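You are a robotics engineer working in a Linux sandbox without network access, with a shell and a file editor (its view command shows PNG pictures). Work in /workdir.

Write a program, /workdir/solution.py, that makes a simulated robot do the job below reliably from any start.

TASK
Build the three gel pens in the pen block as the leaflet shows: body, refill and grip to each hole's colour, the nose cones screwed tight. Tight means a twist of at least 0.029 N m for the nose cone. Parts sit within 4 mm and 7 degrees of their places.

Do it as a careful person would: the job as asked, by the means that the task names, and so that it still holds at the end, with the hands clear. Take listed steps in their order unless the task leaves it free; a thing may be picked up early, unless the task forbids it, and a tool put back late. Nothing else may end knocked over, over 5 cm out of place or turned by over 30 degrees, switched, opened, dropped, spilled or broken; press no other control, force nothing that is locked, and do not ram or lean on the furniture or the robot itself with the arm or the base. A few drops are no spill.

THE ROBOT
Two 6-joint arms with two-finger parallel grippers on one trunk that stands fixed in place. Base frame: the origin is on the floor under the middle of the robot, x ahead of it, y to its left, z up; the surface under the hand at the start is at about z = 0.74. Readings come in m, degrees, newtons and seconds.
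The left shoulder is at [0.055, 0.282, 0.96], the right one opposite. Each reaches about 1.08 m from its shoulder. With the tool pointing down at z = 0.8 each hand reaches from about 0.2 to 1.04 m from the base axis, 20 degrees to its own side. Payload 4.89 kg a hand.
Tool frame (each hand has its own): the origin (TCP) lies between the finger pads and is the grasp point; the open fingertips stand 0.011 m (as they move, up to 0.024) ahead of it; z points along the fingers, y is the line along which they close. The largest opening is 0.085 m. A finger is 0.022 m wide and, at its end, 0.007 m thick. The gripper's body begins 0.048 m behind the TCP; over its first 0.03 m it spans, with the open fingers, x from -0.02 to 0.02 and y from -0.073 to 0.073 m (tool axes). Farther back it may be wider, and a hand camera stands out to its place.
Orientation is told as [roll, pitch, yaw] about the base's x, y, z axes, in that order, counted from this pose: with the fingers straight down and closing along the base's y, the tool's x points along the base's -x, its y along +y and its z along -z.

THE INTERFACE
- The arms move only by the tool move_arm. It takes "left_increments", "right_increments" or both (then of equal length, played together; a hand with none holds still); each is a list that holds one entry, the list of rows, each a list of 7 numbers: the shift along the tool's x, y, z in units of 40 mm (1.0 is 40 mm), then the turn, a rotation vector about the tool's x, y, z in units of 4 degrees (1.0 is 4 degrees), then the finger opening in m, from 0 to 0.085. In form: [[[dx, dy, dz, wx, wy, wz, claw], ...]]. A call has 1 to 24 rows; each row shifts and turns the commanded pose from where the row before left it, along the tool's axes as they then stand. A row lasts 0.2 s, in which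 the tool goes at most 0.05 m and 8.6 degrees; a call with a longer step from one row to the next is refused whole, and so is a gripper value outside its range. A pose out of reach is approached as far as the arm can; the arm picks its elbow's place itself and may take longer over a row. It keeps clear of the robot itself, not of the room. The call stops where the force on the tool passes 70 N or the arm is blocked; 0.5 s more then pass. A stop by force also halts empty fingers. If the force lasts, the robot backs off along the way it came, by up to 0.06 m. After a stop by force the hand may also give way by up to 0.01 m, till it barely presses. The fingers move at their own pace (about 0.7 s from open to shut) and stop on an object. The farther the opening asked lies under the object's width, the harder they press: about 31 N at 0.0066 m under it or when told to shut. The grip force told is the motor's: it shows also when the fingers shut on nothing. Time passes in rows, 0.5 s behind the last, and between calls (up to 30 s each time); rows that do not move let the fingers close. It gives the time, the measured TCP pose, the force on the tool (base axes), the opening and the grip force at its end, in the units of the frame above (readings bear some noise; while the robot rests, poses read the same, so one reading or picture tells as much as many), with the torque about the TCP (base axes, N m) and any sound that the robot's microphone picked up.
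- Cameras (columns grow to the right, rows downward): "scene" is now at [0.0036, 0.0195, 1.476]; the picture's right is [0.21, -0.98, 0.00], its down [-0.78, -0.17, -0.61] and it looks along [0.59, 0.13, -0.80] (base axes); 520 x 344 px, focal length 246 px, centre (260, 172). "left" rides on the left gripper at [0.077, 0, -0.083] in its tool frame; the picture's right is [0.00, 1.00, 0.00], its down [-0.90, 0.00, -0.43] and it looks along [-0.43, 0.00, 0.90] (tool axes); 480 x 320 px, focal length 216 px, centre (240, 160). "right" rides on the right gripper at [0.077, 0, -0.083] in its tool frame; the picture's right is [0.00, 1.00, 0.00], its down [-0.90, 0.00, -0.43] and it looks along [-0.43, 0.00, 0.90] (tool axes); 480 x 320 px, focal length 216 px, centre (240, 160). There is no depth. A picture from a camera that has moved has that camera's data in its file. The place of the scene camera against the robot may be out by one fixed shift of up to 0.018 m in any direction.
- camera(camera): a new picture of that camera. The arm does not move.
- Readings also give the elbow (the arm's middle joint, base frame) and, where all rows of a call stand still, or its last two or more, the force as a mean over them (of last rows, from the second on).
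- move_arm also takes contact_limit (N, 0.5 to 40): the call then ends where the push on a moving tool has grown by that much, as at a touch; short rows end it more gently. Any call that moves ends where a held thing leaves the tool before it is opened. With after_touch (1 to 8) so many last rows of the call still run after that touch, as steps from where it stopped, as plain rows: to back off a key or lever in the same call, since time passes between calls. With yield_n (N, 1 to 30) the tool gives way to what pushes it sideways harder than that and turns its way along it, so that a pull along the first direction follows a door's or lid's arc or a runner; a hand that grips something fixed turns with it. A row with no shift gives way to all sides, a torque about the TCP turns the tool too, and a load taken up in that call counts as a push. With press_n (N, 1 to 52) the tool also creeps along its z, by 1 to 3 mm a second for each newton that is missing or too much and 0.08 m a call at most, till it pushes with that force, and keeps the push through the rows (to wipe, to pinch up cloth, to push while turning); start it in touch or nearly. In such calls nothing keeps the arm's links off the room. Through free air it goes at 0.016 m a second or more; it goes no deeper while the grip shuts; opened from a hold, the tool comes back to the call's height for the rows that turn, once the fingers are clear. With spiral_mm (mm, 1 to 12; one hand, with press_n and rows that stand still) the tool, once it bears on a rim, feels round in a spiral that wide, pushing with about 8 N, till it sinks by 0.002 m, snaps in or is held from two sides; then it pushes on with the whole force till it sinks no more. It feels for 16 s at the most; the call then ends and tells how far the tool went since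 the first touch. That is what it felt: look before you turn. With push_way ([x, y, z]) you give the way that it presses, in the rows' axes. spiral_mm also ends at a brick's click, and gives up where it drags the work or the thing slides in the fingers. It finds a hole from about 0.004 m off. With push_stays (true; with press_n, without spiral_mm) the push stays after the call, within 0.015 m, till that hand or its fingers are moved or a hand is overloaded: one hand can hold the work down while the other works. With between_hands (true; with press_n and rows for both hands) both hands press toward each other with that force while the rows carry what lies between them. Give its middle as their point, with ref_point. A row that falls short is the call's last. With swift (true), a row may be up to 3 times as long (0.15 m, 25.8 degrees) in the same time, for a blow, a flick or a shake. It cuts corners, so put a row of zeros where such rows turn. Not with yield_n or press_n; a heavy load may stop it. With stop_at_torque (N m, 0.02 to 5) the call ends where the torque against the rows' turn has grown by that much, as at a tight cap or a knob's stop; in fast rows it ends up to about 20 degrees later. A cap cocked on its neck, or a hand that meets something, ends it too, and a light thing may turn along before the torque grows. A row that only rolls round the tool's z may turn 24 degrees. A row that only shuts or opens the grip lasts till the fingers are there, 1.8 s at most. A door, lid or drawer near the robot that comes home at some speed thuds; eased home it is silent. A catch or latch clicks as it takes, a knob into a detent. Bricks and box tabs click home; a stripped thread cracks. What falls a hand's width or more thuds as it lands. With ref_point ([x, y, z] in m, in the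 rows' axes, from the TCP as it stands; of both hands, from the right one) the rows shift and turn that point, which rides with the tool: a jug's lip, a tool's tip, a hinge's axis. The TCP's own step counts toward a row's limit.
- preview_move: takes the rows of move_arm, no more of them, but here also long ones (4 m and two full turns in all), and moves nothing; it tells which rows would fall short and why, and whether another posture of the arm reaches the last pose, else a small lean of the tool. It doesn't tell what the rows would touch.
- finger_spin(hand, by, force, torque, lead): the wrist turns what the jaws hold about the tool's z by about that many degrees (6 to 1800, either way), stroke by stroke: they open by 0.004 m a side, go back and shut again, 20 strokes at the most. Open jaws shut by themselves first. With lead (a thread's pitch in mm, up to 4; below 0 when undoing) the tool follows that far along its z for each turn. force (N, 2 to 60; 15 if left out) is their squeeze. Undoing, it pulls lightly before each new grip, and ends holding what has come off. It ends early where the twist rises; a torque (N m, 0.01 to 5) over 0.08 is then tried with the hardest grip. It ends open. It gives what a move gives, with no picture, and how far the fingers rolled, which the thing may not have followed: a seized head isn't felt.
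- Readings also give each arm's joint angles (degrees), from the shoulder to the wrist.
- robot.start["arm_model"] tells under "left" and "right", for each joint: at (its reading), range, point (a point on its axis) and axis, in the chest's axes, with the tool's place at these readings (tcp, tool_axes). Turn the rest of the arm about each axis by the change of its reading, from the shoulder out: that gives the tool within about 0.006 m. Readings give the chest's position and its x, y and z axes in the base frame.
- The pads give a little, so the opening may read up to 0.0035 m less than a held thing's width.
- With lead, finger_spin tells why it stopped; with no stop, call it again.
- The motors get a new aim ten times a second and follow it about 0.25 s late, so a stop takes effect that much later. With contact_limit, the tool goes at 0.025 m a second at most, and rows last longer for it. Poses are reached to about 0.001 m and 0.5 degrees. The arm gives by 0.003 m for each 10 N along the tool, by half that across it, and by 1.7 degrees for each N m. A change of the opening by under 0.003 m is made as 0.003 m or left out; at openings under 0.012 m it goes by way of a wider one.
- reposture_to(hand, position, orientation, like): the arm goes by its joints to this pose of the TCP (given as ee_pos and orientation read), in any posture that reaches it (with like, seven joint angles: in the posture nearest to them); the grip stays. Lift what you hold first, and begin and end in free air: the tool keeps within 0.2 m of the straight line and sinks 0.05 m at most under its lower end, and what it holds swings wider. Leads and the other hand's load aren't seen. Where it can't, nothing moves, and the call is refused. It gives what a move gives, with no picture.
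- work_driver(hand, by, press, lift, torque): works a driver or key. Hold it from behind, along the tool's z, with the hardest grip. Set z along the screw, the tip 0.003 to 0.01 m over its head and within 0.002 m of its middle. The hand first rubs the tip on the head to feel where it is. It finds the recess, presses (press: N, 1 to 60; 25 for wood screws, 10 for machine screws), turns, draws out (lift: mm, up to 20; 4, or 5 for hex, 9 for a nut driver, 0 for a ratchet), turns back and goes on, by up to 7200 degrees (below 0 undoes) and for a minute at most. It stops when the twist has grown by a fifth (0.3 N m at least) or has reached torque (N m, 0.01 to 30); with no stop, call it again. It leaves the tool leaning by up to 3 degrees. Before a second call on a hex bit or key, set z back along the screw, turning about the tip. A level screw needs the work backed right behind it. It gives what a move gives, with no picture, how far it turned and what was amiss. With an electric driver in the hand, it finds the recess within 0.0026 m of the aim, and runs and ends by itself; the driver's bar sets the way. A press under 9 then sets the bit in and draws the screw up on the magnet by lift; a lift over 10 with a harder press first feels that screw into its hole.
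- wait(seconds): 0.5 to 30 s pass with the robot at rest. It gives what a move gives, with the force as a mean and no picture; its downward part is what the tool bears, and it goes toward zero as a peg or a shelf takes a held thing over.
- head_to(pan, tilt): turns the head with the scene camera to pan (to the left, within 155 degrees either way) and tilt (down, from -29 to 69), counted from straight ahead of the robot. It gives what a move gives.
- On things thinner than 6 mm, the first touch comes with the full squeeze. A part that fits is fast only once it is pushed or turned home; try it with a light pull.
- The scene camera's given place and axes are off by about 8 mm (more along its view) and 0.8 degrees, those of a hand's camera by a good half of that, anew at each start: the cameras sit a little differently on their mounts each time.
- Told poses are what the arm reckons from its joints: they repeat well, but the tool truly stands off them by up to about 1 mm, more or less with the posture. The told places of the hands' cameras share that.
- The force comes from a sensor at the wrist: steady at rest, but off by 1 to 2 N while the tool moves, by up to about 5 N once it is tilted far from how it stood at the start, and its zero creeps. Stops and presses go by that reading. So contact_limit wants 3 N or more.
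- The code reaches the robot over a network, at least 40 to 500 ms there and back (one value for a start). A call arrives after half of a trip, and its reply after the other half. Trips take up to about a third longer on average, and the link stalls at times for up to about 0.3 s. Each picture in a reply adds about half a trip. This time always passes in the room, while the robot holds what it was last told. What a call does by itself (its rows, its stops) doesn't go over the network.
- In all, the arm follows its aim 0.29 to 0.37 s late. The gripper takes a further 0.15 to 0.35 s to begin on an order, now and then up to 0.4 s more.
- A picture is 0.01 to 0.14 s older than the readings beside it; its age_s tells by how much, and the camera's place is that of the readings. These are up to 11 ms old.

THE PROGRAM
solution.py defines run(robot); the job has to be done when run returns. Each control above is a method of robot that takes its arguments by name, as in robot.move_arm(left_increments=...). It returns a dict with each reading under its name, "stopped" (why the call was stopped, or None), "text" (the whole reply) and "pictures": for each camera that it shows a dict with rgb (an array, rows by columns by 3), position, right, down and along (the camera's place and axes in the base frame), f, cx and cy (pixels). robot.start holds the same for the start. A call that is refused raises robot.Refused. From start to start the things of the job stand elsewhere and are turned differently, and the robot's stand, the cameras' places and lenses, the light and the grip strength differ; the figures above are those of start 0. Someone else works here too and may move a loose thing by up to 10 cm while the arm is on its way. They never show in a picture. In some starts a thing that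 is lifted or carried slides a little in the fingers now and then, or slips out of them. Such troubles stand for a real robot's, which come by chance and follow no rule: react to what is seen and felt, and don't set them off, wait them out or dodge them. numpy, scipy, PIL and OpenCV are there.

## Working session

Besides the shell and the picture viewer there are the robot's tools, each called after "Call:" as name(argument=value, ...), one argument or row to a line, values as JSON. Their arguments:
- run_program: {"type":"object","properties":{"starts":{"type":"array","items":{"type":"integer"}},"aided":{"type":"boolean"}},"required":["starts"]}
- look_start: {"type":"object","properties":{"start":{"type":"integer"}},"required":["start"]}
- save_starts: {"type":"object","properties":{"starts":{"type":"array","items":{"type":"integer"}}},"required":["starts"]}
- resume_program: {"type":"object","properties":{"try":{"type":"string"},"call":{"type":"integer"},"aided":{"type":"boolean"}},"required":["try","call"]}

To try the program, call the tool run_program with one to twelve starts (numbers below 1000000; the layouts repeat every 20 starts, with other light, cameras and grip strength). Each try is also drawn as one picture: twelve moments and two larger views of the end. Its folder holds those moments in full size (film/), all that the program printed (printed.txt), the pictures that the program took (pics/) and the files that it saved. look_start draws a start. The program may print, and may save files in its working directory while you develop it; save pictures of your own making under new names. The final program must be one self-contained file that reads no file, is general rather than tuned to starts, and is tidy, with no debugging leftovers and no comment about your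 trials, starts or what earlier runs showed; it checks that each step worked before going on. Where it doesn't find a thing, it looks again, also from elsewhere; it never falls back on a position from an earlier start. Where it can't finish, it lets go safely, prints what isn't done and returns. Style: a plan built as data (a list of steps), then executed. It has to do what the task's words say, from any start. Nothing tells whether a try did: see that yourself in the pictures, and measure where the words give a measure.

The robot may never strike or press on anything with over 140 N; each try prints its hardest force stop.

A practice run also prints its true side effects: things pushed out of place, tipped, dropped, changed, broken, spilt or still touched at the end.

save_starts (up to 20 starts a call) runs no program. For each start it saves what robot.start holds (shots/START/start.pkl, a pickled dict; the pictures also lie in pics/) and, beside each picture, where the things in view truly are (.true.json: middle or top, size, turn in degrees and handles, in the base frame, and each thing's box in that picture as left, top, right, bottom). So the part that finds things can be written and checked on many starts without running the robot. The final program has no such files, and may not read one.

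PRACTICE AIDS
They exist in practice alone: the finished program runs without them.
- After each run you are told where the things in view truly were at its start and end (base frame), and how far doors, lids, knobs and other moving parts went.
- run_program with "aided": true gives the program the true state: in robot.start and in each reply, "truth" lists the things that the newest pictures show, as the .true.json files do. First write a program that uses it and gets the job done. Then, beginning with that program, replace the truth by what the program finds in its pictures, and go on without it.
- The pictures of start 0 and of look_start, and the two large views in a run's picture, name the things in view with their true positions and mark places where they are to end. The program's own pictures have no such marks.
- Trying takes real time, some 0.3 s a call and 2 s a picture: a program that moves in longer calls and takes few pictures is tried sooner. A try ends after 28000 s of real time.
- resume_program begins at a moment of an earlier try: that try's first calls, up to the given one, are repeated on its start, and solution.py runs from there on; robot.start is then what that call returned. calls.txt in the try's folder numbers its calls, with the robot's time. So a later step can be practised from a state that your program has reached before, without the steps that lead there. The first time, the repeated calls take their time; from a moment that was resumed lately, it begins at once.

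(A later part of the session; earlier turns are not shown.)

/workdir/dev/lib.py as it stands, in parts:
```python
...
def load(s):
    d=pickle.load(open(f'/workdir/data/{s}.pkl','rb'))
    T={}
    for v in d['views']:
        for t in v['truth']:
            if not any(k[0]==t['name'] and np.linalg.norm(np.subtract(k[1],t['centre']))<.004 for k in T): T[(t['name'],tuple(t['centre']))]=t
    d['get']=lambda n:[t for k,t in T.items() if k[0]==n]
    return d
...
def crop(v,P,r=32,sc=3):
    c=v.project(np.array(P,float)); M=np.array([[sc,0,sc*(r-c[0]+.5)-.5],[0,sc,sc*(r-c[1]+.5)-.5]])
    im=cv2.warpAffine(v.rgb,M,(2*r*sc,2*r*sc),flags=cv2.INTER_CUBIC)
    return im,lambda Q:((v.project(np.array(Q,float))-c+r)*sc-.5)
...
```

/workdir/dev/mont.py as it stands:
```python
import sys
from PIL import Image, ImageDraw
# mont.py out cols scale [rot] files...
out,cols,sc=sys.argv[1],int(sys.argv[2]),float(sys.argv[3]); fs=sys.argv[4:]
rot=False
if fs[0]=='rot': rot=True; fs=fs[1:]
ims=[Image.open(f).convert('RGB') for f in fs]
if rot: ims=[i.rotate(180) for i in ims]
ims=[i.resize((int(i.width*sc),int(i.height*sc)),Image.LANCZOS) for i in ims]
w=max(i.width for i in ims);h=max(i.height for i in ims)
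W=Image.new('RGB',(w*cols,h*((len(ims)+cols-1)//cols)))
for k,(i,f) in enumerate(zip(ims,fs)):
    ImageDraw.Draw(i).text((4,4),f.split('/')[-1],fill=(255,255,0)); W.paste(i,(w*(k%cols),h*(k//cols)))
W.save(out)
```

Call:
run_program(
  starts=[110,111,112,113,114,115,116,117,118,119],
)

```text
start 110: the program ran to its end; ended at 2734 s after 981 calls; force stops 0; side effects: none; picture: runs/033_start110/film.png
truly, at the start (base frame, m): pen block middle [0.511, 0.121, 0.761], turned -52.0 degrees; gel pen body middle [0.486, 0.376, 0.766], turned -147.0 degrees; gel refill middle [0.6, -0.125, 0.808], turned 90.0 degrees; pen grip middle [0.563, -0.104, 0.764], turned 34.0 degrees; gel pen body middle [0.524, 0.4, 0.766], turned -147.0 degrees; gel refill middle [0.6, -0.035, 0.808], turned 90.0 degrees; pen grip middle [0.56, -0.017, 0.764], turned -21.0 degrees; gel pen body middle [0.448, 0.351, 0.766], turned -147.0 degrees; gel refill middle [0.6, -0.08, 0.808], turned 90.0 degrees; pen grip middle [0.63, -0.118, 0.754], turned -52.0 degrees; nose cone middle [0.531, -0.053, 0.755], turned -79.0 degrees; nose cone middle [0.584, -0.195, 0.745], turned -147.0 degrees; nose cone middle [0.51, -0.057, 0.756], turned 73.0 degrees; folded purple t-shirt middle [0.73, -0.329, 0.771], turned -89.0 degrees; folded purple t-shirt middle [0.74, -0.325, 0.75], turned -91.0 degrees; gel pen leaflet middle [0.782, 0.228, 0.873], turned -98.0 degrees
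truly, at the end (base frame, m): pen block middle [0.511, 0.122, 0.761], turned -52.0 degrees; gel pen body middle [0.477, 0.165, 0.818], turned -112.0 degrees; pen grip middle [0.477, 0.166, 0.864], turned 40.0 degrees; gel pen body middle [0.511, 0.122, 0.818], turned -137.0 degrees; pen grip middle [0.51, 0.122, 0.864], turned -97.0 degrees; gel pen body middle [0.544, 0.078, 0.818], turned 135.0 degrees; pen grip middle [0.544, 0.078, 0.864], turned 64.0 degrees; nose cone middle [0.511, 0.122, 0.889], turned 94.0 degrees; nose cone middle [0.477, 0.165, 0.889], turned 58.0 degrees; nose cone middle [0.544, 0.078, 0.889], turned 159.0 degrees; pen rest middle [0.486, 0.376, 0.752], turned -57.0 degrees
Putting on the body: the body cannot be put on as it lies in the hand
Putting on the body: the body cannot be put on as it lies in the hand
Putting on the body: the body cannot be put on as it lies in the hand
put in the purple body: the body cannot be put on as it lies in the hand
Putting on the grip: the grip does not go in
Putting on the grip: the grip does not go in
Putting on the grip: the grip does not go in
put on the pink grip: the grip does not go in
Putting on the nose cone: the nose cone slipped out of the right hand
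put a nose cone on the teal pen: the nose cone slipped out of the right hand
All three pens are built.

start 111: the program ran to its end; ended at 5865 s after 2091 calls; force stops 0; side effects: none; picture: runs/033_start111/film.png
truly, at the start (base frame, m): pen block middle [0.59, 0.068, 0.761], turned -170.0 degrees; gel pen body middle [0.567, 0.295, 0.766], turned 141.0 degrees; gel refill middle [0.64, -0.26, 0.808], turned 82.0 degrees; pen grip middle [0.613, -0.306, 0.746], turned 173.0 degrees; gel pen body middle [0.602, 0.267, 0.766], turned 141.0 degrees; gel refill middle [0.653, -0.171, 0.808], turned 82.0 degrees; pen grip middle [0.572, -0.275, 0.764], turned 178.0 degrees; gel pen body middle [0.532, 0.323, 0.766], turned 141.0 degrees; gel refill middle [0.647, -0.216, 0.808], turned 82.0 degrees; pen grip middle [0.576, -0.188, 0.756], turned 117.0 degrees; nose cone middle [0.58, -0.232, 0.755], turned 148.0 degrees; nose cone middle [0.537, -0.113, 0.745], turned -54.0 degrees; nose cone middle [0.613, -0.157, 0.755], turned -146.0 degrees; pen rest middle [0.567, 0.295, 0.752], turned -129.0 degrees; folded purple t-shirt middle [0.78, -0.43, 0.771], turned -89.0 degrees; gel pen leaflet middle [0.851, -0.066, 0.873], turned -94.0 degrees
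truly, at the end (base frame, m): pen block middle [0.589, 0.068, 0.761], turned -170.0 degrees; gel pen body middle [0.642, 0.077, 0.818], turned -25.0 degrees; gel pen body middle [0.589, 0.067, 0.818], turned -2.0 degrees; gel refill middle [0.578, 0.094, 0.785], turned 4.0 degrees; pen grip middle [0.572, -0.274, 0.764], turned 178.0 degrees; gel pen body middle [0.534, 0.058, 0.818], turned -24.0 degrees; pen rest middle [0.567, 0.295, 0.752], turned -129.0 degrees; pen parts board middle [0.597, -0.208, 0.76], turned -98.0 degrees
put in the teal refill: the refill is not seen on its pen
put in the teal refill: the left arm was stopped on its way: stopped in row 18 (left hand): the arm was blocked (forearm on something outside); the commanded pose is now the measured one
put in the teal refill: the left arm was stopped on its way: stopped in row 17 (left hand): the arm was blocked (forearm on something outside); the commanded pose is now the measured one
put in the teal refill: the left arm was stopped on its way: stopped in row 17 (left hand): the arm was blocked (forearm on something outside); the commanded pose is now the measured one
put in the teal refill: the left arm was stopped on its way: stopped in row 17 (left hand): the arm was blocked; the commanded pose is now the measured one
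put in the teal refill: the left arm was stopped on its way: stopped in row 17 (left hand): the arm was blocked; the commanded pose is now the measured one
put a nose cone on the pink pen: the nose cone slipped out of the right hand
put in the teal refill: the left arm was stopped on its way: stopped in row 18 (left hand): the arm was blocked (forearm on something outside); the commanded pose is now the measured one
put in the teal refill: the left arm was stopped on its way: stopped in row 18 (left hand): the arm was blocked (forearm on something outside); the commanded pose is now the measured one
put in the teal refill: the left arm was stopped on its way: stopped in row 18 (left hand): the arm was blocked (forearm on something outside); the commanded pose is now the measured one
put in the teal refill: the left arm was stopped on its way: stopped in row 18 (left hand): the arm was blocked (forearm on something outside); the commanded pose is now the measured one
put in the teal refill: the left arm was stopped on its way: stopped in row 17 (left hand): the arm was blocked (forearm on something outside); the commanded pose is now the measured one
put in the teal refill: the left arm was stopped on its way: stopped in row 17 (left hand): the arm was blocked; the commanded pose is now the measured one
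Not done: put in the teal refill; put on the teal grip; put a nose cone on the teal pen; screw the teal pen's nose cone tight

start 112: the program ran to its end; ended at 2730 s after 849 calls; force stops 0; side effects: none; picture: runs/033_start112/film.png
truly, at the start (base frame, m): pen block middle [0.535, 0.13, 0.761], turned -178.0 degrees; gel pen body middle [0.543, 0.353, 0.766], turned -153.0 degrees; gel refill middle [0.608, -0.163, 0.808], turned 90.0 degrees; pen grip middle [0.525, -0.089, 0.764], turned -138.0 degrees; gel pen body middle [0.583, 0.374, 0.766], turned -153.0 degrees; gel refill middle [0.608, -0.073, 0.808], turned 90.0 degrees; pen grip middle [0.518, -0.142, 0.764], turned -65.0 degrees; gel pen body middle [0.503, 0.333, 0.766], turned -153.0 degrees; gel refill middle [0.608, -0.118, 0.808], turned 90.0 degrees; pen grip middle [0.643, -0.042, 0.746], turned -86.0 degrees; nose cone middle [0.516, -0.036, 0.751], turned -7.0 degrees; nose cone middle [0.589, 0.0, 0.745], turned 66.0 degrees; nose cone middle [0.476, -0.122, 0.745], turned -47.0 degrees; folded purple t-shirt middle [0.73, -0.33, 0.771], turned -89.0 degrees; pen parts board middle [0.558, -0.118, 0.76], turned -90.0 degrees; folded purple t-shirt middle [0.74, -0.326, 0.75], turned -91.0 degrees
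truly, at the end (base frame, m): pen block middle [0.535, 0.129, 0.761], turned -178.0 degrees; gel pen body middle [0.589, 0.131, 0.818], turned -44.0 degrees; pen grip middle [0.589, 0.131, 0.864], turned -113.0 degrees; gel pen body middle [0.534, 0.13, 0.818], turned -17.0 degrees; pen grip middle [0.534, 0.13, 0.864], turned -119.0 degrees; gel pen body middle [0.48, 0.127, 0.818], turned 103.0 degrees; pen grip middle [0.481, 0.127, 0.864], turned -72.0 degrees; nose cone middle [0.48, 0.127, 0.889], turned 76.0 degrees; nose cone middle [0.589, 0.131, 0.889], turned 106.0 degrees; nose cone middle [0.534, 0.13, 0.889], turned -157.0 degrees; pen rest middle [0.543, 0.353, 0.752], turned -63.0 degrees
Putting on the refill: the refill slipped out of the right hand
put in the pink refill: the refill is not seen on its pen
All three pens are built.

start 113: the program ran to its end; ended at 2409 s after 810 calls; force stops 0; side effects: none; picture: runs/033_start113/film.png
truly, at the start (base frame, m): pen block middle [0.616, 0.128, 0.761], turned 4.0 degrees; gel pen body middle [0.573, 0.3, 0.766], turned 150.0 degrees; gel refill middle [0.65, -0.14, 0.808], turned 96.0 degrees; pen grip middle [0.563, -0.037, 0.756], turned -40.0 degrees; gel pen body middle [0.612, 0.278, 0.766], turned 150.0 degrees; gel refill middle [0.641, -0.05, 0.808], turned 96.0 degrees; pen grip middle [0.611, -0.055, 0.764], turned 20.0 degrees; gel pen body middle [0.534, 0.323, 0.766], turned 150.0 degrees; gel refill middle [0.645, -0.095, 0.808], turned 96.0 degrees; pen grip middle [0.567, -0.106, 0.764], turned -132.0 degrees; nose cone middle [0.506, -0.076, 0.745], turned -12.0 degrees; nose cone middle [0.507, -0.101, 0.745], turned -169.0 degrees; nose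 cone middle [0.551, -0.176, 0.755], turned -82.0 degrees; pen rest middle [0.573, 0.301, 0.752], turned -120.0 degrees; gel pen leaflet middle [0.866, 0.111, 0.873], turned -78.0 degrees; folded purple t-shirt middle [0.78, -0.379, 0.771], turned -89.0 degrees
truly, at the end (base frame, m): pen block middle [0.616, 0.128, 0.761], turned 4.0 degrees; gel pen body middle [0.561, 0.125, 0.818], turned 5.0 degrees; pen grip middle [0.561, 0.125, 0.864], turned -172.0 degrees; gel pen body middle [0.617, 0.128, 0.818], turned -106.0 degrees; pen grip middle [0.616, 0.128, 0.864], turned 38.0 degrees; gel pen body middle [0.67, 0.131, 0.818], turned -101.0 degrees; pen grip middle [0.67, 0.131, 0.864], turned -139.0 degrees; nose cone middle [0.67, 0.131, 0.889], turned -10.0 degrees; nose cone middle [0.617, 0.128, 0.889], turned -159.0 degrees; nose cone middle [0.561, 0.125, 0.889], turned 93.0 degrees; pen rest middle [0.572, 0.301, 0.752], turned -120.0 degrees
Putting on the nose cone: the nose cone does not go in
All three pens are built.

start 114: the program ran to its end; ended at 2331 s after 789 calls; force stops 0; side effects: none; picture: runs/033_start114/film.png
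truly, at the start (base frame, m): pen block middle [0.622, 0.259, 0.761], turned -42.0 degrees; gel pen body middle [0.586, 0.446, 0.766], turned 179.0 degrees; gel refill middle [0.65, -0.025, 0.808], turned 90.0 degrees; pen grip middle [0.679, 0.053, 0.754], turned -83.0 degrees; gel pen body middle [0.631, 0.445, 0.766], turned 179.0 degrees; gel refill middle [0.65, 0.065, 0.808], turned 90.0 degrees; pen grip middle [0.673, 0.111, 0.746], turned 163.0 degrees; gel pen body middle [0.541, 0.447, 0.766], turned 179.0 degrees; gel refill middle [0.65, 0.02, 0.808], turned 90.0 degrees; pen grip middle [0.538, 0.104, 0.754], turned 23.0 degrees; nose cone middle [0.588, -0.054, 0.755], turned -72.0 degrees; nose cone middle [0.569, 0.086, 0.755], turned 124.0 degrees; nose cone middle [0.698, -0.004, 0.745], turned 0.0 degrees; pen rest middle [0.586, 0.446, 0.752], turned -91.0 degrees; gel pen leaflet middle [0.861, 0.332, 0.873], turned -93.0 degrees; pen parts board middle [0.6, 0.02, 0.76], turned -90.0 degrees
truly, at the end (base frame, m): pen block middle [0.622, 0.258, 0.761], turned -42.0 degrees; gel pen body middle [0.581, 0.295, 0.818], turned 20.0 degrees; pen grip middle [0.582, 0.295, 0.864], turned -142.0 degrees; gel pen body middle [0.622, 0.258, 0.818], turned -129.0 degrees; pen grip middle [0.622, 0.258, 0.864], turned -45.0 degrees; gel pen body middle [0.663, 0.222, 0.818], turned -120.0 degrees; pen grip middle [0.662, 0.222, 0.864], turned 96.0 degrees; nose cone middle [0.622, 0.258, 0.889], turned 95.0 degrees; nose cone middle [0.581, 0.295, 0.889], turned -17.0 degrees; pen rest middle [0.586, 0.446, 0.752], turned -91.0 degrees
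All three pens are built.

start 115: the program ran to its end; ended at 2960 s after 1024 calls; force stops 0; side effects: none; picture: runs/033_start115/film.png
truly, at the start (base frame, m): pen block middle [0.515, 0.142, 0.761], turned -84.0 degrees; gel pen body middle [0.539, 0.363, 0.766], turned -172.0 degrees; gel refill middle [0.616, -0.126, 0.808], turned 91.0 degrees; pen grip middle [0.658, -0.146, 0.746], turned -92.0 degrees; gel pen body middle [0.584, 0.369, 0.766], turned -172.0 degrees; gel refill middle [0.615, -0.036, 0.808], turned 91.0 degrees; pen grip middle [0.587, -0.043, 0.761], turned 91.0 degrees; gel pen body middle [0.495, 0.357, 0.766], turned -172.0 degrees; gel refill middle [0.615, -0.081, 0.808], turned 91.0 degrees; pen grip middle [0.59, -0.076, 0.764], turned 172.0 degrees; nose cone middle [0.553, 0.015, 0.745], turned 8.0 degrees; nose cone middle [0.504, -0.097, 0.755], turned -10.0 degrees; nose cone middle [0.523, -0.156, 0.755], turned -43.0 degrees; gel pen leaflet middle [0.792, 0.174, 0.873], turned -95.0 degrees; pen parts board middle [0.565, -0.081, 0.76], turned -89.0 degrees; folded purple t-shirt middle [0.73, -0.33, 0.771], turned -89.0 degrees
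truly, at the end (base frame, m): pen block middle [0.515, 0.142, 0.761], turned -84.0 degrees; gel pen body middle [0.509, 0.197, 0.818], turned -139.0 degrees; pen grip middle [0.51, 0.197, 0.864], turned -76.0 degrees; gel pen body middle [0.515, 0.142, 0.818], turned 112.0 degrees; pen grip middle [0.515, 0.143, 0.864], turned -145.0 degrees; gel pen body middle [0.521, 0.087, 0.818], turned 84.0 degrees; pen grip middle [0.522, 0.087, 0.864], turned -94.0 degrees; nose cone middle [0.509, 0.197, 0.889], turned 169.0 degrees; nose cone middle [0.522, 0.087, 0.889], turned 47.0 degrees; nose cone middle [0.515, 0.142, 0.889], turned 75.0 degrees; pen rest middle [0.54, 0.364, 0.752], turned -82.0 degrees
All three pens are built.

start 116: the program ran to its end; ended at 2327 s after 791 calls; force stops 0; side effects: none; picture: runs/033_start116/film.png
truly, at the start (base frame, m): pen block middle [0.516, 0.165, 0.761], turned -2.0 degrees; gel pen body middle [0.543, 0.364, 0.766], turned -169.0 degrees; gel refill middle [0.617, -0.143, 0.808], turned 99.0 degrees; pen grip middle [0.585, -0.195, 0.746], turned 10.0 degrees; gel pen body middle [0.587, 0.373, 0.766], turned -169.0 degrees; gel refill middle [0.602, -0.054, 0.808], turned 99.0 degrees; pen grip middle [0.57, -0.021, 0.754], turned 82.0 degrees; gel pen body middle [0.499, 0.356, 0.766], turned -169.0 degrees; gel refill middle [0.609, -0.099, 0.808], turned 99.0 degrees; pen grip middle [0.528, -0.039, 0.764], turned 174.0 degrees; nose cone middle [0.522, -0.177, 0.755], turned 174.0 degrees; nose cone middle [0.526, -0.097, 0.755], turned -98.0 degrees; nose cone middle [0.639, -0.195, 0.745], turned -56.0 degrees; gel pen leaflet middle [0.805, 0.122, 0.873], turned -74.0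 degrees; folded purple t-shirt middle [0.73, -0.33, 0.771], turned -89.0 degrees; pen parts board middle [0.56, -0.107, 0.76], turned -81.0 degrees
truly, at the end (base frame, m): pen block middle [0.515, 0.166, 0.761], turned -2.0 degrees; gel pen body middle [0.46, 0.168, 0.818], turned 106.0 degrees; pen grip middle [0.46, 0.168, 0.864], turned 143.0 degrees; gel pen body middle [0.515, 0.166, 0.818], turned -123.0 degrees; pen grip middle [0.515, 0.166, 0.864], turned -24.0 degrees; gel pen body middle [0.57, 0.164, 0.818], turned -106.0 degrees; pen grip middle [0.57, 0.164, 0.864], turned -180.0 degrees; nose cone middle [0.515, 0.166, 0.889], turned 138.0 degrees; nose cone middle [0.571, 0.164, 0.889], turned 161.0 degrees; nose cone middle [0.46, 0.168, 0.889], turned -12.0 degrees; pen rest middle [0.543, 0.365, 0.752], turned -79.0 degrees; folded purple t-shirt middle [0.73, -0.33, 0.771], turned -89.0 degrees
put a nose cone on the teal pen: the fingers met something on the way to the nose cone
All three pens are built.

start 117: the program ran to its end; ended at 2541 s after 866 calls; force stops 0; side effects: none; picture: runs/033_start117/film.png
truly, at the start (base frame, m): pen block middle [0.515, 0.295, 0.761], turned 11.0 degrees; gel pen body middle [0.536, 0.475, 0.766], turned 177.0 degrees; gel refill middle [0.599, -0.045, 0.808], turned 90.0 degrees; pen grip middle [0.507, 0.063, 0.764], turned 115.0 degrees; gel pen body middle [0.581, 0.473, 0.766], turned 177.0 degrees; gel refill middle [0.598, 0.045, 0.808], turned 90.0 degrees; pen grip middle [0.629, 0.035, 0.754], turned -100.0 degrees; gel pen body middle [0.491, 0.477, 0.766], turned 177.0 degrees; gel refill middle [0.599, 0.0, 0.808], turned 90.0 degrees; pen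 grip middle [0.537, -0.093, 0.746], turned 0.0 degrees; nose cone middle [0.467, 0.008, 0.745], turned 171.0 degrees; nose cone middle [0.559, 0.097, 0.745], turned -158.0 degrees; nose cone middle [0.61, 0.085, 0.745], turned -81.0 degrees; gel pen leaflet middle [0.815, 0.343, 0.873], turned -75.0 degrees; pen rest middle [0.536, 0.475, 0.752], turned -93.0 degrees; pen parts board middle [0.549, 0.0, 0.76], turned -90.0 degrees
truly, at the end (base frame, m): pen block middle [0.511, 0.292, 0.761], turned 12.0 degrees; gel pen body middle [0.457, 0.281, 0.818], turned 131.0 degrees; pen grip middle [0.457, 0.281, 0.864], turned 14.0 degrees; gel pen body middle [0.511, 0.292, 0.818], turned -109.0 degrees; pen grip middle [0.51, 0.292, 0.864], turned -113.0 degrees; gel pen body middle [0.565, 0.304, 0.818], turned -110.0 degrees; pen grip middle [0.564, 0.303, 0.864], turned 33.0 degrees; nose cone middle [0.511, 0.292, 0.889], turned 111.0 degrees; nose cone middle [0.457, 0.281, 0.889], turned 6.0 degrees; nose cone middle [0.564, 0.304, 0.889], turned 176.0 degrees; pen rest middle [0.535, 0.475, 0.752], turned -93.0 degrees
Putting on the grip: the grip does not go in
Putting on the grip: the grip does not go in
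Putting on the grip: the grip does not go in
put on the purple grip: the grip does not go in
All three pens are built.

start 118: the program ran to its end; ended at 2286 s after 798 calls; force stops 0; side effects: none; picture: runs/033_start118/film.png
truly, at the start (base frame, m): pen block middle [0.561, 0.223, 0.761], turned 140.0 degrees; gel pen body middle [0.529, 0.458, 0.766], turned 147.0 degrees; gel refill middle [0.65, -0.025, 0.808], turned 90.0 degrees; pen grip middle [0.587, -0.01, 0.764], turned 156.0 degrees; gel pen body middle [0.566, 0.434, 0.766], turned 147.0 degrees; gel refill middle [0.65, 0.065, 0.808], turned 90.0 degrees; pen grip middle [0.613, 0.055, 0.764], turned 171.0 degrees; gel pen body middle [0.491, 0.483, 0.766], turned 147.0 degrees; gel refill middle [0.65, 0.02, 0.808], turned 90.0 degrees; pen grip middle [0.588, -0.064, 0.754], turned -13.0 degrees; nose cone middle [0.521, 0.042, 0.745], turned 175.0 degrees; nose cone middle [0.678, 0.008, 0.745], turned -177.0 degrees; nose cone middle [0.624, 0.108, 0.745], turned 167.0 degrees; gel pen leaflet middle [0.848, 0.148, 0.873], turned -91.0 degrees; pen rest middle [0.529, 0.459, 0.752], turned -123.0 degrees; folded purple t-shirt middle [0.78, -0.23, 0.771], turned -89.0 degrees
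truly, at the end (base frame, m): pen block middle [0.561, 0.226, 0.761], turned 142.0 degrees; gel pen body middle [0.603, 0.192, 0.818], turned -126.0 degrees; gel pen body middle [0.56, 0.226, 0.818], turned 16.0 degrees; gel pen body middle [0.517, 0.26, 0.818], turned -127.0 degrees; nose cone middle [0.517, 0.26, 0.889], turned -125.0 degrees; pen rest middle [0.529, 0.459, 0.752], turned -123.0 degrees
All three pens are built.

start 119: the program ran to its end; ended at 2674 s after 819 calls; force stops 0; side effects: none; picture: runs/033_start119/film.png
truly, at the start (base frame, m): pen block middle [0.529, 0.139, 0.761], turned -83.0 degrees; gel pen body middle [0.507, 0.347, 0.766], turned -170.0 degrees; gel refill middle [0.593, -0.108, 0.808], turned 91.0 degrees; pen grip middle [0.465, 0.016, 0.754], turned 111.0 degrees; gel pen body middle [0.552, 0.354, 0.766], turned -170.0 degrees; gel refill middle [0.592, -0.018, 0.808], turned 91.0 degrees; pen grip middle [0.531, -0.16, 0.746], turned 0.0 degrees; gel pen body middle [0.463, 0.339, 0.766], turned -170.0 degrees; gel refill middle [0.592, -0.063, 0.808], turned 91.0 degrees; pen grip middle [0.565, 0.02, 0.754], turned 104.0 degrees; nose cone middle [0.58, 0.038, 0.745], turned 61.0 degrees; nose cone middle [0.509, -0.077, 0.755], turned 46.0 degrees; nose cone middle [0.575, -0.146, 0.751], turned -168.0 degrees; pen rest middle [0.507, 0.347, 0.752], turned -80.0 degrees; gel pen leaflet middle [0.817, 0.132, 0.873], turned -85.0 degrees; pen parts board middle [0.542, -0.064, 0.76], turned -89.0 degrees
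truly, at the end (base frame, m): pen block middle [0.529, 0.138, 0.761], turned -84.0 degrees; gel pen body middle [0.523, 0.193, 0.818], turned -124.0 degrees; pen grip middle [0.524, 0.193, 0.864], turned 89.0 degrees; gel pen body middle [0.529, 0.139, 0.818], turned 153.0 degrees; pen grip middle [0.529, 0.139, 0.864], turned -130.0 degrees; gel pen body middle [0.535, 0.083, 0.818], turned -2.0 degrees; pen grip middle [0.535, 0.083, 0.864], turned 69.0 degrees; nose cone middle [0.523, 0.193, 0.889], turned 152.0 degrees; nose cone middle [0.535, 0.083, 0.889], turned 101.0 degrees; nose cone middle [0.529, 0.139, 0.889], turned 70.0 degrees; pen rest middle [0.508, 0.347, 0.752], turned -81.0 degrees
All three pens are built.
```

```bash
cd /workdir; ls runs/033_start114/film; python - <<'E'
from PIL import Image
for s in (114,118,111):
    im=Image.open(f'runs/033_start{s}/film.png'); print(im.size)
ims=[Image.open(f'runs/033_start{s}/film.png').convert('RGB') for s in (114,118,111)]
w,h=ims[0].size
W=Image.new('RGB',(w,3*int(h*.45)))
for k,i in enumerate(ims): W.paste(i.crop((0,h-int(h*.45),w,h)),(0,k*int(h*.45)))
W.save('view/m.png'); print(W.size)
E
```

```text
00_0s.png
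01_58s.png
02_111s.png
03_205s.png
04_325s.png
05_508s.png
06_828s.png
07_1030s.png
08_1273s.png
09_1568s.png
10_1947s.png
11_2331s.png
(1280, 1000)
(1280, 1000)
(1280, 1000)
(1280, 1350)
```

View /workdir/view/m.png

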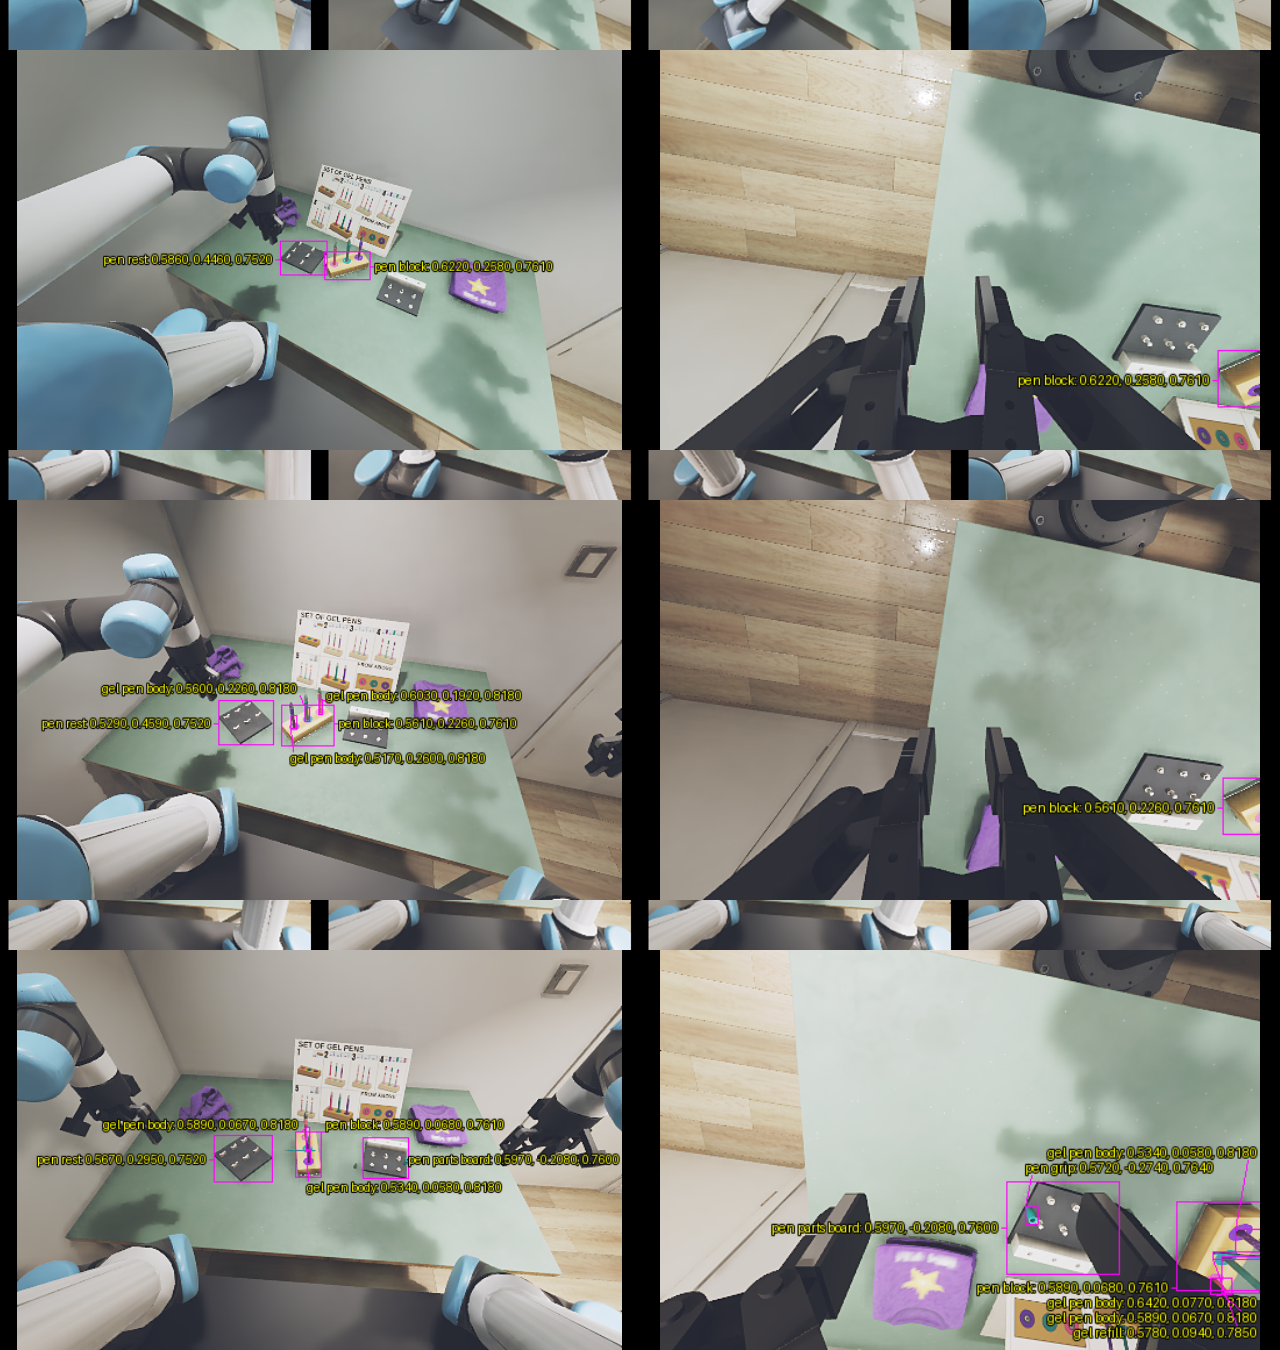

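```bash
cd /workdir; R=runs/033_start111; ls $R/pics/*.png | xargs -n1 basename | sort -n | sed 's/.png//; s/_right/r/; s/_left/l/; s/_scene/s/' | tr '\n' ' ' | cut -c1-1500; echo; ls $R/film; head -3 $R/calls.txt; awk '$NF!="move_arm" && $NF!="camera"' $R/calls.txt | head -20
```

```text
000l 000r 000s 004s 007l 009l 012l 015l 018l 020l 023l 026l 031s 034r 036r 039r 041r 044r 046r 049r 052r 056r 060r 063r 068r 070r 074l 078l 081l 085l 089l 093l 095l 097l 111r 113r 118r 128r 132r 137l 140l 142l 156r 159r 164r 174r 177r 183l 185l 187l 199r 203r 206r 216r 218r 221r 224r 226r 238l 242l 245l 263l 265l 272r 274r 276r 288l 290l 293l 311l 313l 316l 318l 321l 323l 326l 330r 332r 335r 338r 340r 345r 350r 353r 355r 358r 360r 362r 364r 367r 370r 372r 376r 380r 384r 386r 390r 393r 396r 399r 403r 407r 411r 415r 418r 422r 424r 427r 431r 433r 436r 438r 440r 443r 447r 449r 452r 455r 458r 461l 465l 467l 469l 471l 474r 477r 479r 481r 484r 488l 493r 495r 499r 501r 503r 505r 507r 509r 514r 516r 519r 523r 525r 527r 530r 534r 537r 541r 545r 549r 552r 555r 557r 561r 565r 567r 570r 572r 574r 577r 580r 582r 585r 588r 592r 595l 598l 600l 602l 604l 607r 610r 612r 614r 617r 621l 626r 628r 632r 634r 636r 638r 640r 642r 646r 648r 652r 656r 658r 660r 663r 666r 669r 673r 677r 681r 685r 688r 690r 693r 697r 699r 702r 704r 706r 709r 712r 714r 717r 720r 724r 727l 730l 732l 734l 736l 739r 742r 744r 746r 749r 752l 758r 760r 764r 766r 768r 770r 772r 774r 778r 780r 783r 787r 789r 791r 795r 798r 801r 805r 809r 813r 816r 819r 821r 824r 828r 830r 834r 836r 838r 841r 844r 846r 849r 852r 855r 858l 861l 863l 865l 867l 870r 873r 875r 878r 881r 884l 889r 891r 895r 897r 899r 901r 903r 905r 909r 911r 915r 919r 921r 923r 926r 929r 932r 936r 940r 944r 947r 950r 952r 955r 960r 962r 965r 967r 969r 972r 975r 977r 

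00_0s.png
01_74s.png
02_251s.png
03_509s.png
04_986s.png
05_1355s.png
06_2086s.png
07_2850s.png
08_3509s.png
09_4102s.png
10_5050s.png
11_5865s.png
1 4.2 s move_arm
2 7.7 s move_arm
3 7.8 s camera
1204 3333.7 s finger_spin
1206 3366.0 s finger_spin
1208 3404.1 s finger_spin
1213 3423.1 s finger_spin
1320 3739.6 s finger_spin
1322 3771.8 s finger_spin
1324 3809.3 s finger_spin
1329 3827.7 s finger_spin
```

```bash
cd /workdir; cat src/p2_motion.py; sed -n '/^class Chain/,$p' src/p1_geometry.py; sed -n '/^def hand_shape/,/^class/p' src/p1_geometry.py
```

```text
OUT_OF_REACH = "out of reach"


class Arm:
    """One arm: its readings, its commanded pose and its moves.

    Poses are kept in the frame of the work; `bias` is what this arm's readings are off by."""

    def __init__(self, robot, name):
        start = robot.start
        self.robot, self.name = robot, name
        self.side = 1 if name == "left" else -1
        self.chain = Chain(start["arm_model"][name], np.array(start["chest position"]), np.array(start["chest axes"]))
        self.bias = np.zeros(3)
        self.load, self.least_opening = None, 0.0
        self.read(start)
        self.aim, self.aim_axes, self.claw = self.position, self.axes, min(self.opening, WIDE)

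    def read(self, reply):
        def value(key):
            return np.array(reply[f"{self.name}_{key}"], float)
        roll, pitch, yaw = value("orientation")
        self.position, self.axes = value("ee_pos") - self.bias, attitude(yaw, pitch, roll)
        self.opening, self.squeeze = float(value("opening")), float(value("grasp_force"))
        self.force, self.moment = value("ft_force"), value("moment")
        self.q = np.radians(value("joint angles"))[self.chain.used]

    def is_empty(self):
        """Whether the fingers have closed too far for their load; a soft one may give, but still pushes back."""
        return self.opening < self.least_opening and (self.claw == 0 or self.squeeze < 3)

    def add_bias(self, change):
        self.bias, self.position, self.aim = self.bias + change, self.position - change, self.aim - change

    def rest_here(self, reply):
        """Takes the measured pose as the commanded one."""
        self.read(reply)
        self.aim, self.aim_axes = self.position, self.axes

    def play(self, rows, **options):
        reply = self.robot.move_arm(**{f"{self.name}_increments": [rows]}, **options)
        self.read(reply)
        return reply

    def set_claw(self, opening):
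        self.claw = float(opening)
        self.play([[0.0] * 6 + [self.claw]])

    def follow(self, positions, axes, speed=0.22, **options):
        """Goes through the poses in straight lines. Tells why it stopped, or None."""
        rows, at, at_axes = [], self.aim, self.aim_axes
        for position, goal_axes in zip(positions, axes):
            spin = turn_of(at_axes.T @ goal_axes)
            count = int(max(dist(position, at) / (0.2 * speed), np.linalg.norm(spin) / np.radians(8.4))) + 1
            for done in range(count):
                shift = (at_axes @ turn(spin * done / count)).T @ (position - at) / count
                rows.append([*map(float, shift / 0.04), *map(float, np.degrees(spin) / count / 4), self.claw])
            at, at_axes = position, goal_axes
        for first in range(0, len(rows), 24):
            reply = self.play(rows[first:first + 24], **options)
            self.rest_here(reply)
            if reply["stopped"] or OUT_OF_REACH in reply["text"]:
                return reply["stopped"] or OUT_OF_REACH
        share = 0 if "contact_limit" in options else 0.5
        self.aim = at + share * (self.position - at)
        self.aim_axes = at_axes @ turn(share * turn_of(at_axes.T @ self.axes))
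        return None

    def line(self, position, axes=None, speed=0.08, **options):
        """Goes straight to a pose that is near in attitude. Tells why it stopped, or None."""
        return self.follow([position], [self.aim_axes if axes is None else axes], speed, **options)

    def leg(self, start, goal):
        """Poses on a straight line; the hand turns the way that its joints allow."""
        q = self.chain.inverse(np.array([start[0], goal[0]]), np.array([start[1], goal[1]]))[0]
        rough = self.chain.forward(np.linspace(q[0], q[1], 9))[1]
        swing = np.linalg.norm(turn_of(rough[:-1].transpose(0, 2, 1) @ rough[1:]), axis=1).sum()
        share = np.linspace(0, 1, int(max(dist(start[0], goal[0]) / 0.025, swing / np.radians(6.4))) + 4)[1:, None]
        share = (share + share ** 2 * (3 - 2 * share)) / 2
        axes = self.chain.forward(q[0] + share * (q[1] - q[0]))[1]
        axes = axes @ turn(share * turn_of(axes[-1].T @ goal[1]))
        return start[0] + share * (goal[0] - start[0]), axes

    def shape(self, position=None, axes=None, opening=None):
        """The whole arm as boxes."""
        if position is None:
            position, axes, opening = self.position, self.axes, self.opening
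        q = self.chain.inverse(position[None], axes[None])[0]
        return ([box.moved(position, axes) for box, _ in hand_shape(opening)]
                + [rod(a[0], b[0], radius) for a, b, radius in self.chain.links(q)])

    def room(self, positions, axes, opening, boxes, load=None):
        """For each pose the gap to the boxes (below 0 out of reach) and the degrees left in the joints."""
        q, spare = self.chain.inverse(positions, axes)
        gaps = np.full(len(q), -1.0)
        local = hand_balls(opening)
        if load is not None:
            local = np.vstack([local, load.balls()])
        for chunk in np.array_split(np.flatnonzero(spare > -3), len(q) // 200 + 1):
            if not len(chunk):
                continue
            centres = [positions[chunk, None] + local[:, :3] @ axes[chunk].transpose(0, 2, 1)]
            radii = [local[:, 3]]
            for a, b, radius in self.chain.links(q[chunk]):
                share = np.linspace(0, 1, int(dist(a[0], b[0]) / 0.04) + 2)[:, None]
                centres.append(a[:, None] + share * (b - a)[:, None])
                radii.append(np.full(len(share), radius + 0.015))
            centres = np.concatenate(centres, 1)
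            radii = np.broadcast_to(np.concatenate(radii)[:, None], (*centres.shape[:2], 1))
            gaps[chunk] = clearance(np.concatenate([centres, radii], 2), boxes)
        return gaps, spare

    def home(self):
        return np.array([0.38, 0.42 * self.side, TABLE + 0.3]), attitude(-10 * self.side)

    def parked_shape(self):
        return self.shape(*self.home(), WIDE)

    def waypoints(self, ends):
        """Poses to go by: above and behind both ends, and strewn between them and the arm's home."""
        dice = np.random.default_rng(0)
        q = self.chain.inverse(*columns([*ends, self.home()]))[0]
        positions, axes = self.chain.forward(dice.dirichlet((0.7,) * 3, 50) @ q + dice.normal(0, 0.15, (50, 6)))[:2]
        near = [(at + step * way, turned) for at, turned in ends for step in (0.04, 0.1, 0.18)
                for way in (UP, -turned[:, 2], unit(at_height(self.chain.base, at[2] + 0.2) - at))]
        return near + list(zip(positions + dice.uniform(0, 0.12, (50, 1)) * UP, axes)) + [self.home()]

    def route(self, position, axes, boxes, berth):
        """The quickest way to a pose that gives the boxes a berth, as a list of legs, or None."""
        ends = [(self.aim, self.aim_axes), (position, axes)]
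        opening = self.opening if self.load is not None else self.claw
        end_gaps, end_spare = self.room(*columns(ends), opening, boxes, self.load)

        def are_clear(points, turns):
            gaps, spare = self.room(points, turns, opening, boxes, self.load)
            wanted = np.min([gap - 0.002 + 0.12 * np.linalg.norm(points - end[0], axis=1)
                             for gap, end in zip(end_gaps, ends)], 0)
            return (gaps >= np.minimum(wanted, berth)) & (spare > min(end_spare[0] - 0.5, 1.5))

        def clear_leg(start, goal):
            leg = self.leg(start, goal)
            smooth = np.abs(np.diff(self.chain.inverse(*leg)[0], axis=0)).max() < np.radians(20)
            return leg if smooth and all(are_clear(leg[0][i::3], leg[1][i::3]).all() for i in (1, 0, 2)) else None

        if end_gaps[1] < -0.003:
            return None
        legs = {(0, 1): clear_leg(*ends)}
        if legs[0, 1]:
            return [legs[0, 1]]
        others = self.waypoints(ends)
        stops = ends + [stop for stop, clear in zip(others, are_clear(*columns(others))) if clear]
        points, wrists = columns(stops)[0], self.chain.inverse(*columns(stops))[0][:, 3:]
        seconds = 1.5 + np.hypot(np.linalg.norm(points - points[:, None], axis=2) / 0.125,
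                                 np.linalg.norm(wrists - wrists[:, None], axis=2) / 0.6)
        while len(legs) < 250:
            onward, path = dijkstra(seconds, indices=1, return_predecessors=True)[1], [0]
            if onward[0] < 0:
                break
            while path[-1] != 1:
                path.append(onward[path[-1]])
            for a, b in pairwise(path):
                if (a, b) not in legs:
                    legs[a, b] = clear_leg(stops[a], stops[b])
                if legs[a, b] is None:
                    seconds[a, b] = seconds[b, a] = np.inf
                    break
            else:
                return [legs[pair] for pair in pairwise(path)]
        return None
class Chain:
    """Forward and inverse kinematics of one arm, for many poses at once."""

    def __init__(self, model, chest, chest_axes):
        used = [i for i, (low, high) in enumerate(model["range"]) if high > low]
        self.used = used
        self.at = np.radians(model["at"])[used]
        self.limits = np.radians(model["range"])[used]
        self.axes = unit(np.array(model["axis"])[used] @ chest_axes)
        self.points = chest + np.array(model["point"])[used] @ chest_axes
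        self.tcp = chest + np.array(model["tcp"]) @ chest_axes
        self.tool = Rotation.from_matrix((np.array(model["tool_axes"]) @ chest_axes).T).as_matrix()
        # At zero readings the upper arm, the forearm and the first wrist link lie in one known plane.
        _, _, joints, axes = self.forward(np.zeros((1, 6)))
        joints, axes = joints[0], axes[0]
        self.base, self.signs = joints[0], np.sign([axes[0, 2], axes[4, 0]])
        self.upper, self.fore = joints[2, 2] - joints[1, 2], joints[3, 2] - joints[2, 2]
        self.link, self.offset = joints[5, 0] - joints[3, 0], joints[4, 1] - joints[0, 1]
        self.hand = float((self.tcp - self.points[4]) @ self.tool[:, 2])

    def forward(self, q):
        """TCP, tool axes, and a point and the axis of each joint."""
        spin, shift = np.tile(np.eye(3), (len(q), 1, 1)), np.zeros((len(q), 3))
        joints, axes = [], []
        for i, (point, axis) in enumerate(zip(self.points, self.axes)):
            joints.append(spin @ point + shift)
            axes.append(spin @ axis)
            spin = spin @ turn((q[:, i] - self.at[i])[:, None] * axis)
            shift = joints[-1] - spin @ point
        return spin @ self.tcp + shift, spin @ self.tool, np.stack(joints, 1), np.stack(axes, 1)

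    def inverse(self, positions, axes):
        """Joint angles with the elbow up, and the degrees left till a joint ends or the arm meets itself."""
        along = axes[:, :, 2]
        wrist = positions - self.hand * along - self.base
        radius = np.sqrt(np.maximum(wrist[:, 0] ** 2 + wrist[:, 1] ** 2 - self.offset ** 2, 1e-9))
        pan = np.arctan2(wrist[:, 1], wrist[:, 0]) - np.arctan2(self.offset, radius)
        ahead = along[:, 0] * np.cos(pan) + along[:, 1] * np.sin(pan)
        aside = along[:, 1] * np.cos(pan) - along[:, 0] * np.sin(pan)
        rise = np.arctan2(ahead, -along[:, 2])
        out, high = radius - self.link * np.cos(rise), wrist[:, 2] - self.link * np.sin(rise)
        cosine = (out ** 2 + high ** 2 - self.upper ** 2 - self.fore ** 2) / (2 * self.upper * self.fore)
        elbow = np.arccos(np.clip(cosine, -1, 1))
        lift = np.arctan2(out, high) - np.arctan2(self.fore * np.sin(elbow), self.upper + self.fore * np.cos(elbow))
        q = np.column_stack([pan * self.signs[0], lift, elbow, lift + elbow + rise,
                             np.pi / 2 + self.signs[1] * np.arcsin(np.clip(aside, -1, 1)), np.zeros(len(pan))])
        _, reached, joints, joint_axes = self.forward(q)
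        q[:, 5] = np.arctan2((np.cross(reached[:, :, 0], axes[:, :, 0]) * joint_axes[:, 5]).sum(1),
                             (reached[:, :, 0] * axes[:, :, 0]).sum(1))
        spare = np.minimum(q - self.limits[:, 0], self.limits[:, 1] - q)
        folded = np.minimum(np.radians(159), np.radians(113) + 0.4 * q[:, 3])
        spare[:, 2] = np.minimum(folded - elbow, elbow - np.radians(14))
        spare[:, 4] = np.minimum(np.radians(145) - q[:, 4], q[:, 4] - np.radians(20))
        forearm, camera = joints[:, 3] - joints[:, 2], positions + axes @ CAMERA_AT - joints[:, 2]
        nearest = forearm * np.clip((camera * forearm).sum(1, keepdims=True) / self.fore ** 2, 0, 1)
        return q, np.degrees(np.minimum(spare.min(1), 10 * (np.linalg.norm(camera - nearest, axis=1) - 0.095)))

    def links(self, q):
        """The arm's links as (one end, other end, radius), the hand left out."""
        tcp, tool, joints, axes = self.forward(q)
        inward = axes[:, 1] * np.sign(self.offset)
        elbow, wrist = joints[:, 2], joints[:, 4]
        return [(joints[:, 1], elbow + 0.138 * inward, 0.068), (elbow + 0.15 * inward, elbow, 0.068),
                (elbow, joints[:, 3], 0.05), (joints[:, 3] - 0.03 * inward, wrist + 0.025 * inward, 0.05),
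                (wrist - 0.025 * self.signs[1] * axes[:, 4], tcp - self.hand * tool[:, :, 2], 0.048),
                (tcp - (self.hand + 0.025) * tool[:, :, 2], tcp - 0.15 * tool[:, :, 2], 0.046)]
def hand_shape(opening):
    """The gripper in tool axes, as pairs of a box and the room to leave round it."""
    gap, tip = opening / 2, fingertip(opening)
    shape = [(rod((0, 0, -0.098), (0, 0, -0.15), 0.04), 0.008),
             (slab((-0.021, -0.04, -0.1), (0.021, 0.04, -0.048), 0.008), 0.005),
             (slab(CAMERA_AT + (-0.02, -0.017, -0.03), CAMERA_AT + (0.026, 0.017, 0.007), 0.006), 0.006),
             (rod((0.03, 0, -0.11), CAMERA_AT + (0, 0, -0.015), 0.008), 0.006)]
    for side in (-1, 1):
        knuckle = (0, side * (gap + 0.025), tip - 0.051)
        elbow = (0, side * (0.055 + 0.18 * gap), -0.064 - 0.5 * gap)
        shape += [(slab((-0.011, side * gap, tip - PAD_LENGTH), (0.011, side * (gap + 0.0075), tip)), 0.0),
                  (slab((-0.011, side * gap, tip - 0.05), (0.011, side * (gap + 0.0135), tip - 0.009)), 0.0005),
                  (slab((-0.0195, side * gap, tip - 0.066), (0.0195, side * (gap + 0.016), tip - 0.049), 0.004), 0.002)]
        for a, b, width in ((knuckle, (0, side * (gap + 0.009), tip - 0.022), 0.005), (knuckle, elbow, 0.013),
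                            (elbow, (0, side * 0.03, -0.083), 0.008),
                            ((0, side * (gap + 0.007), tip - 0.058), (0, side * 0.013, -0.077), 0.013)):
            link = rod(a, b, 0.007)
            shape.append((replace(link, half=link.half + (0, width, 0)), 0.003))
    return shape


def hand_balls(opening):
    return np.vstack([box.balls(0.008 if room < 0.002 else 0.014) + (0, 0, 0, room)
                      for box, room in hand_shape(opening)])


class Chain:
```

```bash
cd /workdir; P=runs/033_start111/pics; python dev/mont.py view/m.png 3 1.0 $P/288_left.png $P/290_left.png $P/293_left.png $P/311_left.png $P/313_left.png $P/316_left.png $P/276_right.png $P/353_right.png $P/488_left.png; python - <<'E'
import json
for n in ('471_left','474_right','484_right','488_left','621_left','752_left'):
    d=json.load(open(f'/workdir/runs/033_start111/pics/{n}.json')); print(n,d['position'],d['along'])
E
```

```text
471_left [0.3007, 0.2704, 1.0146] [0.5777, 0.0001, -0.8163]
474_right [0.4735, -0.3003, 1.0192] [-0.0843, -0.1421, -0.9863]
484_right [0.3695, -0.3004, 1.0208] [0.0832, -0.1446, -0.9859]
488_left [0.4992, 0.4234, 1.0209] [-0.1307, 0.1045, -0.9859]
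621_left [0.4987, 0.4241, 1.0207] [-0.1269, 0.1034, -0.9865]
752_left [0.498, 0.4238, 1.0205] [-0.1265, 0.1063, -0.9862]
```

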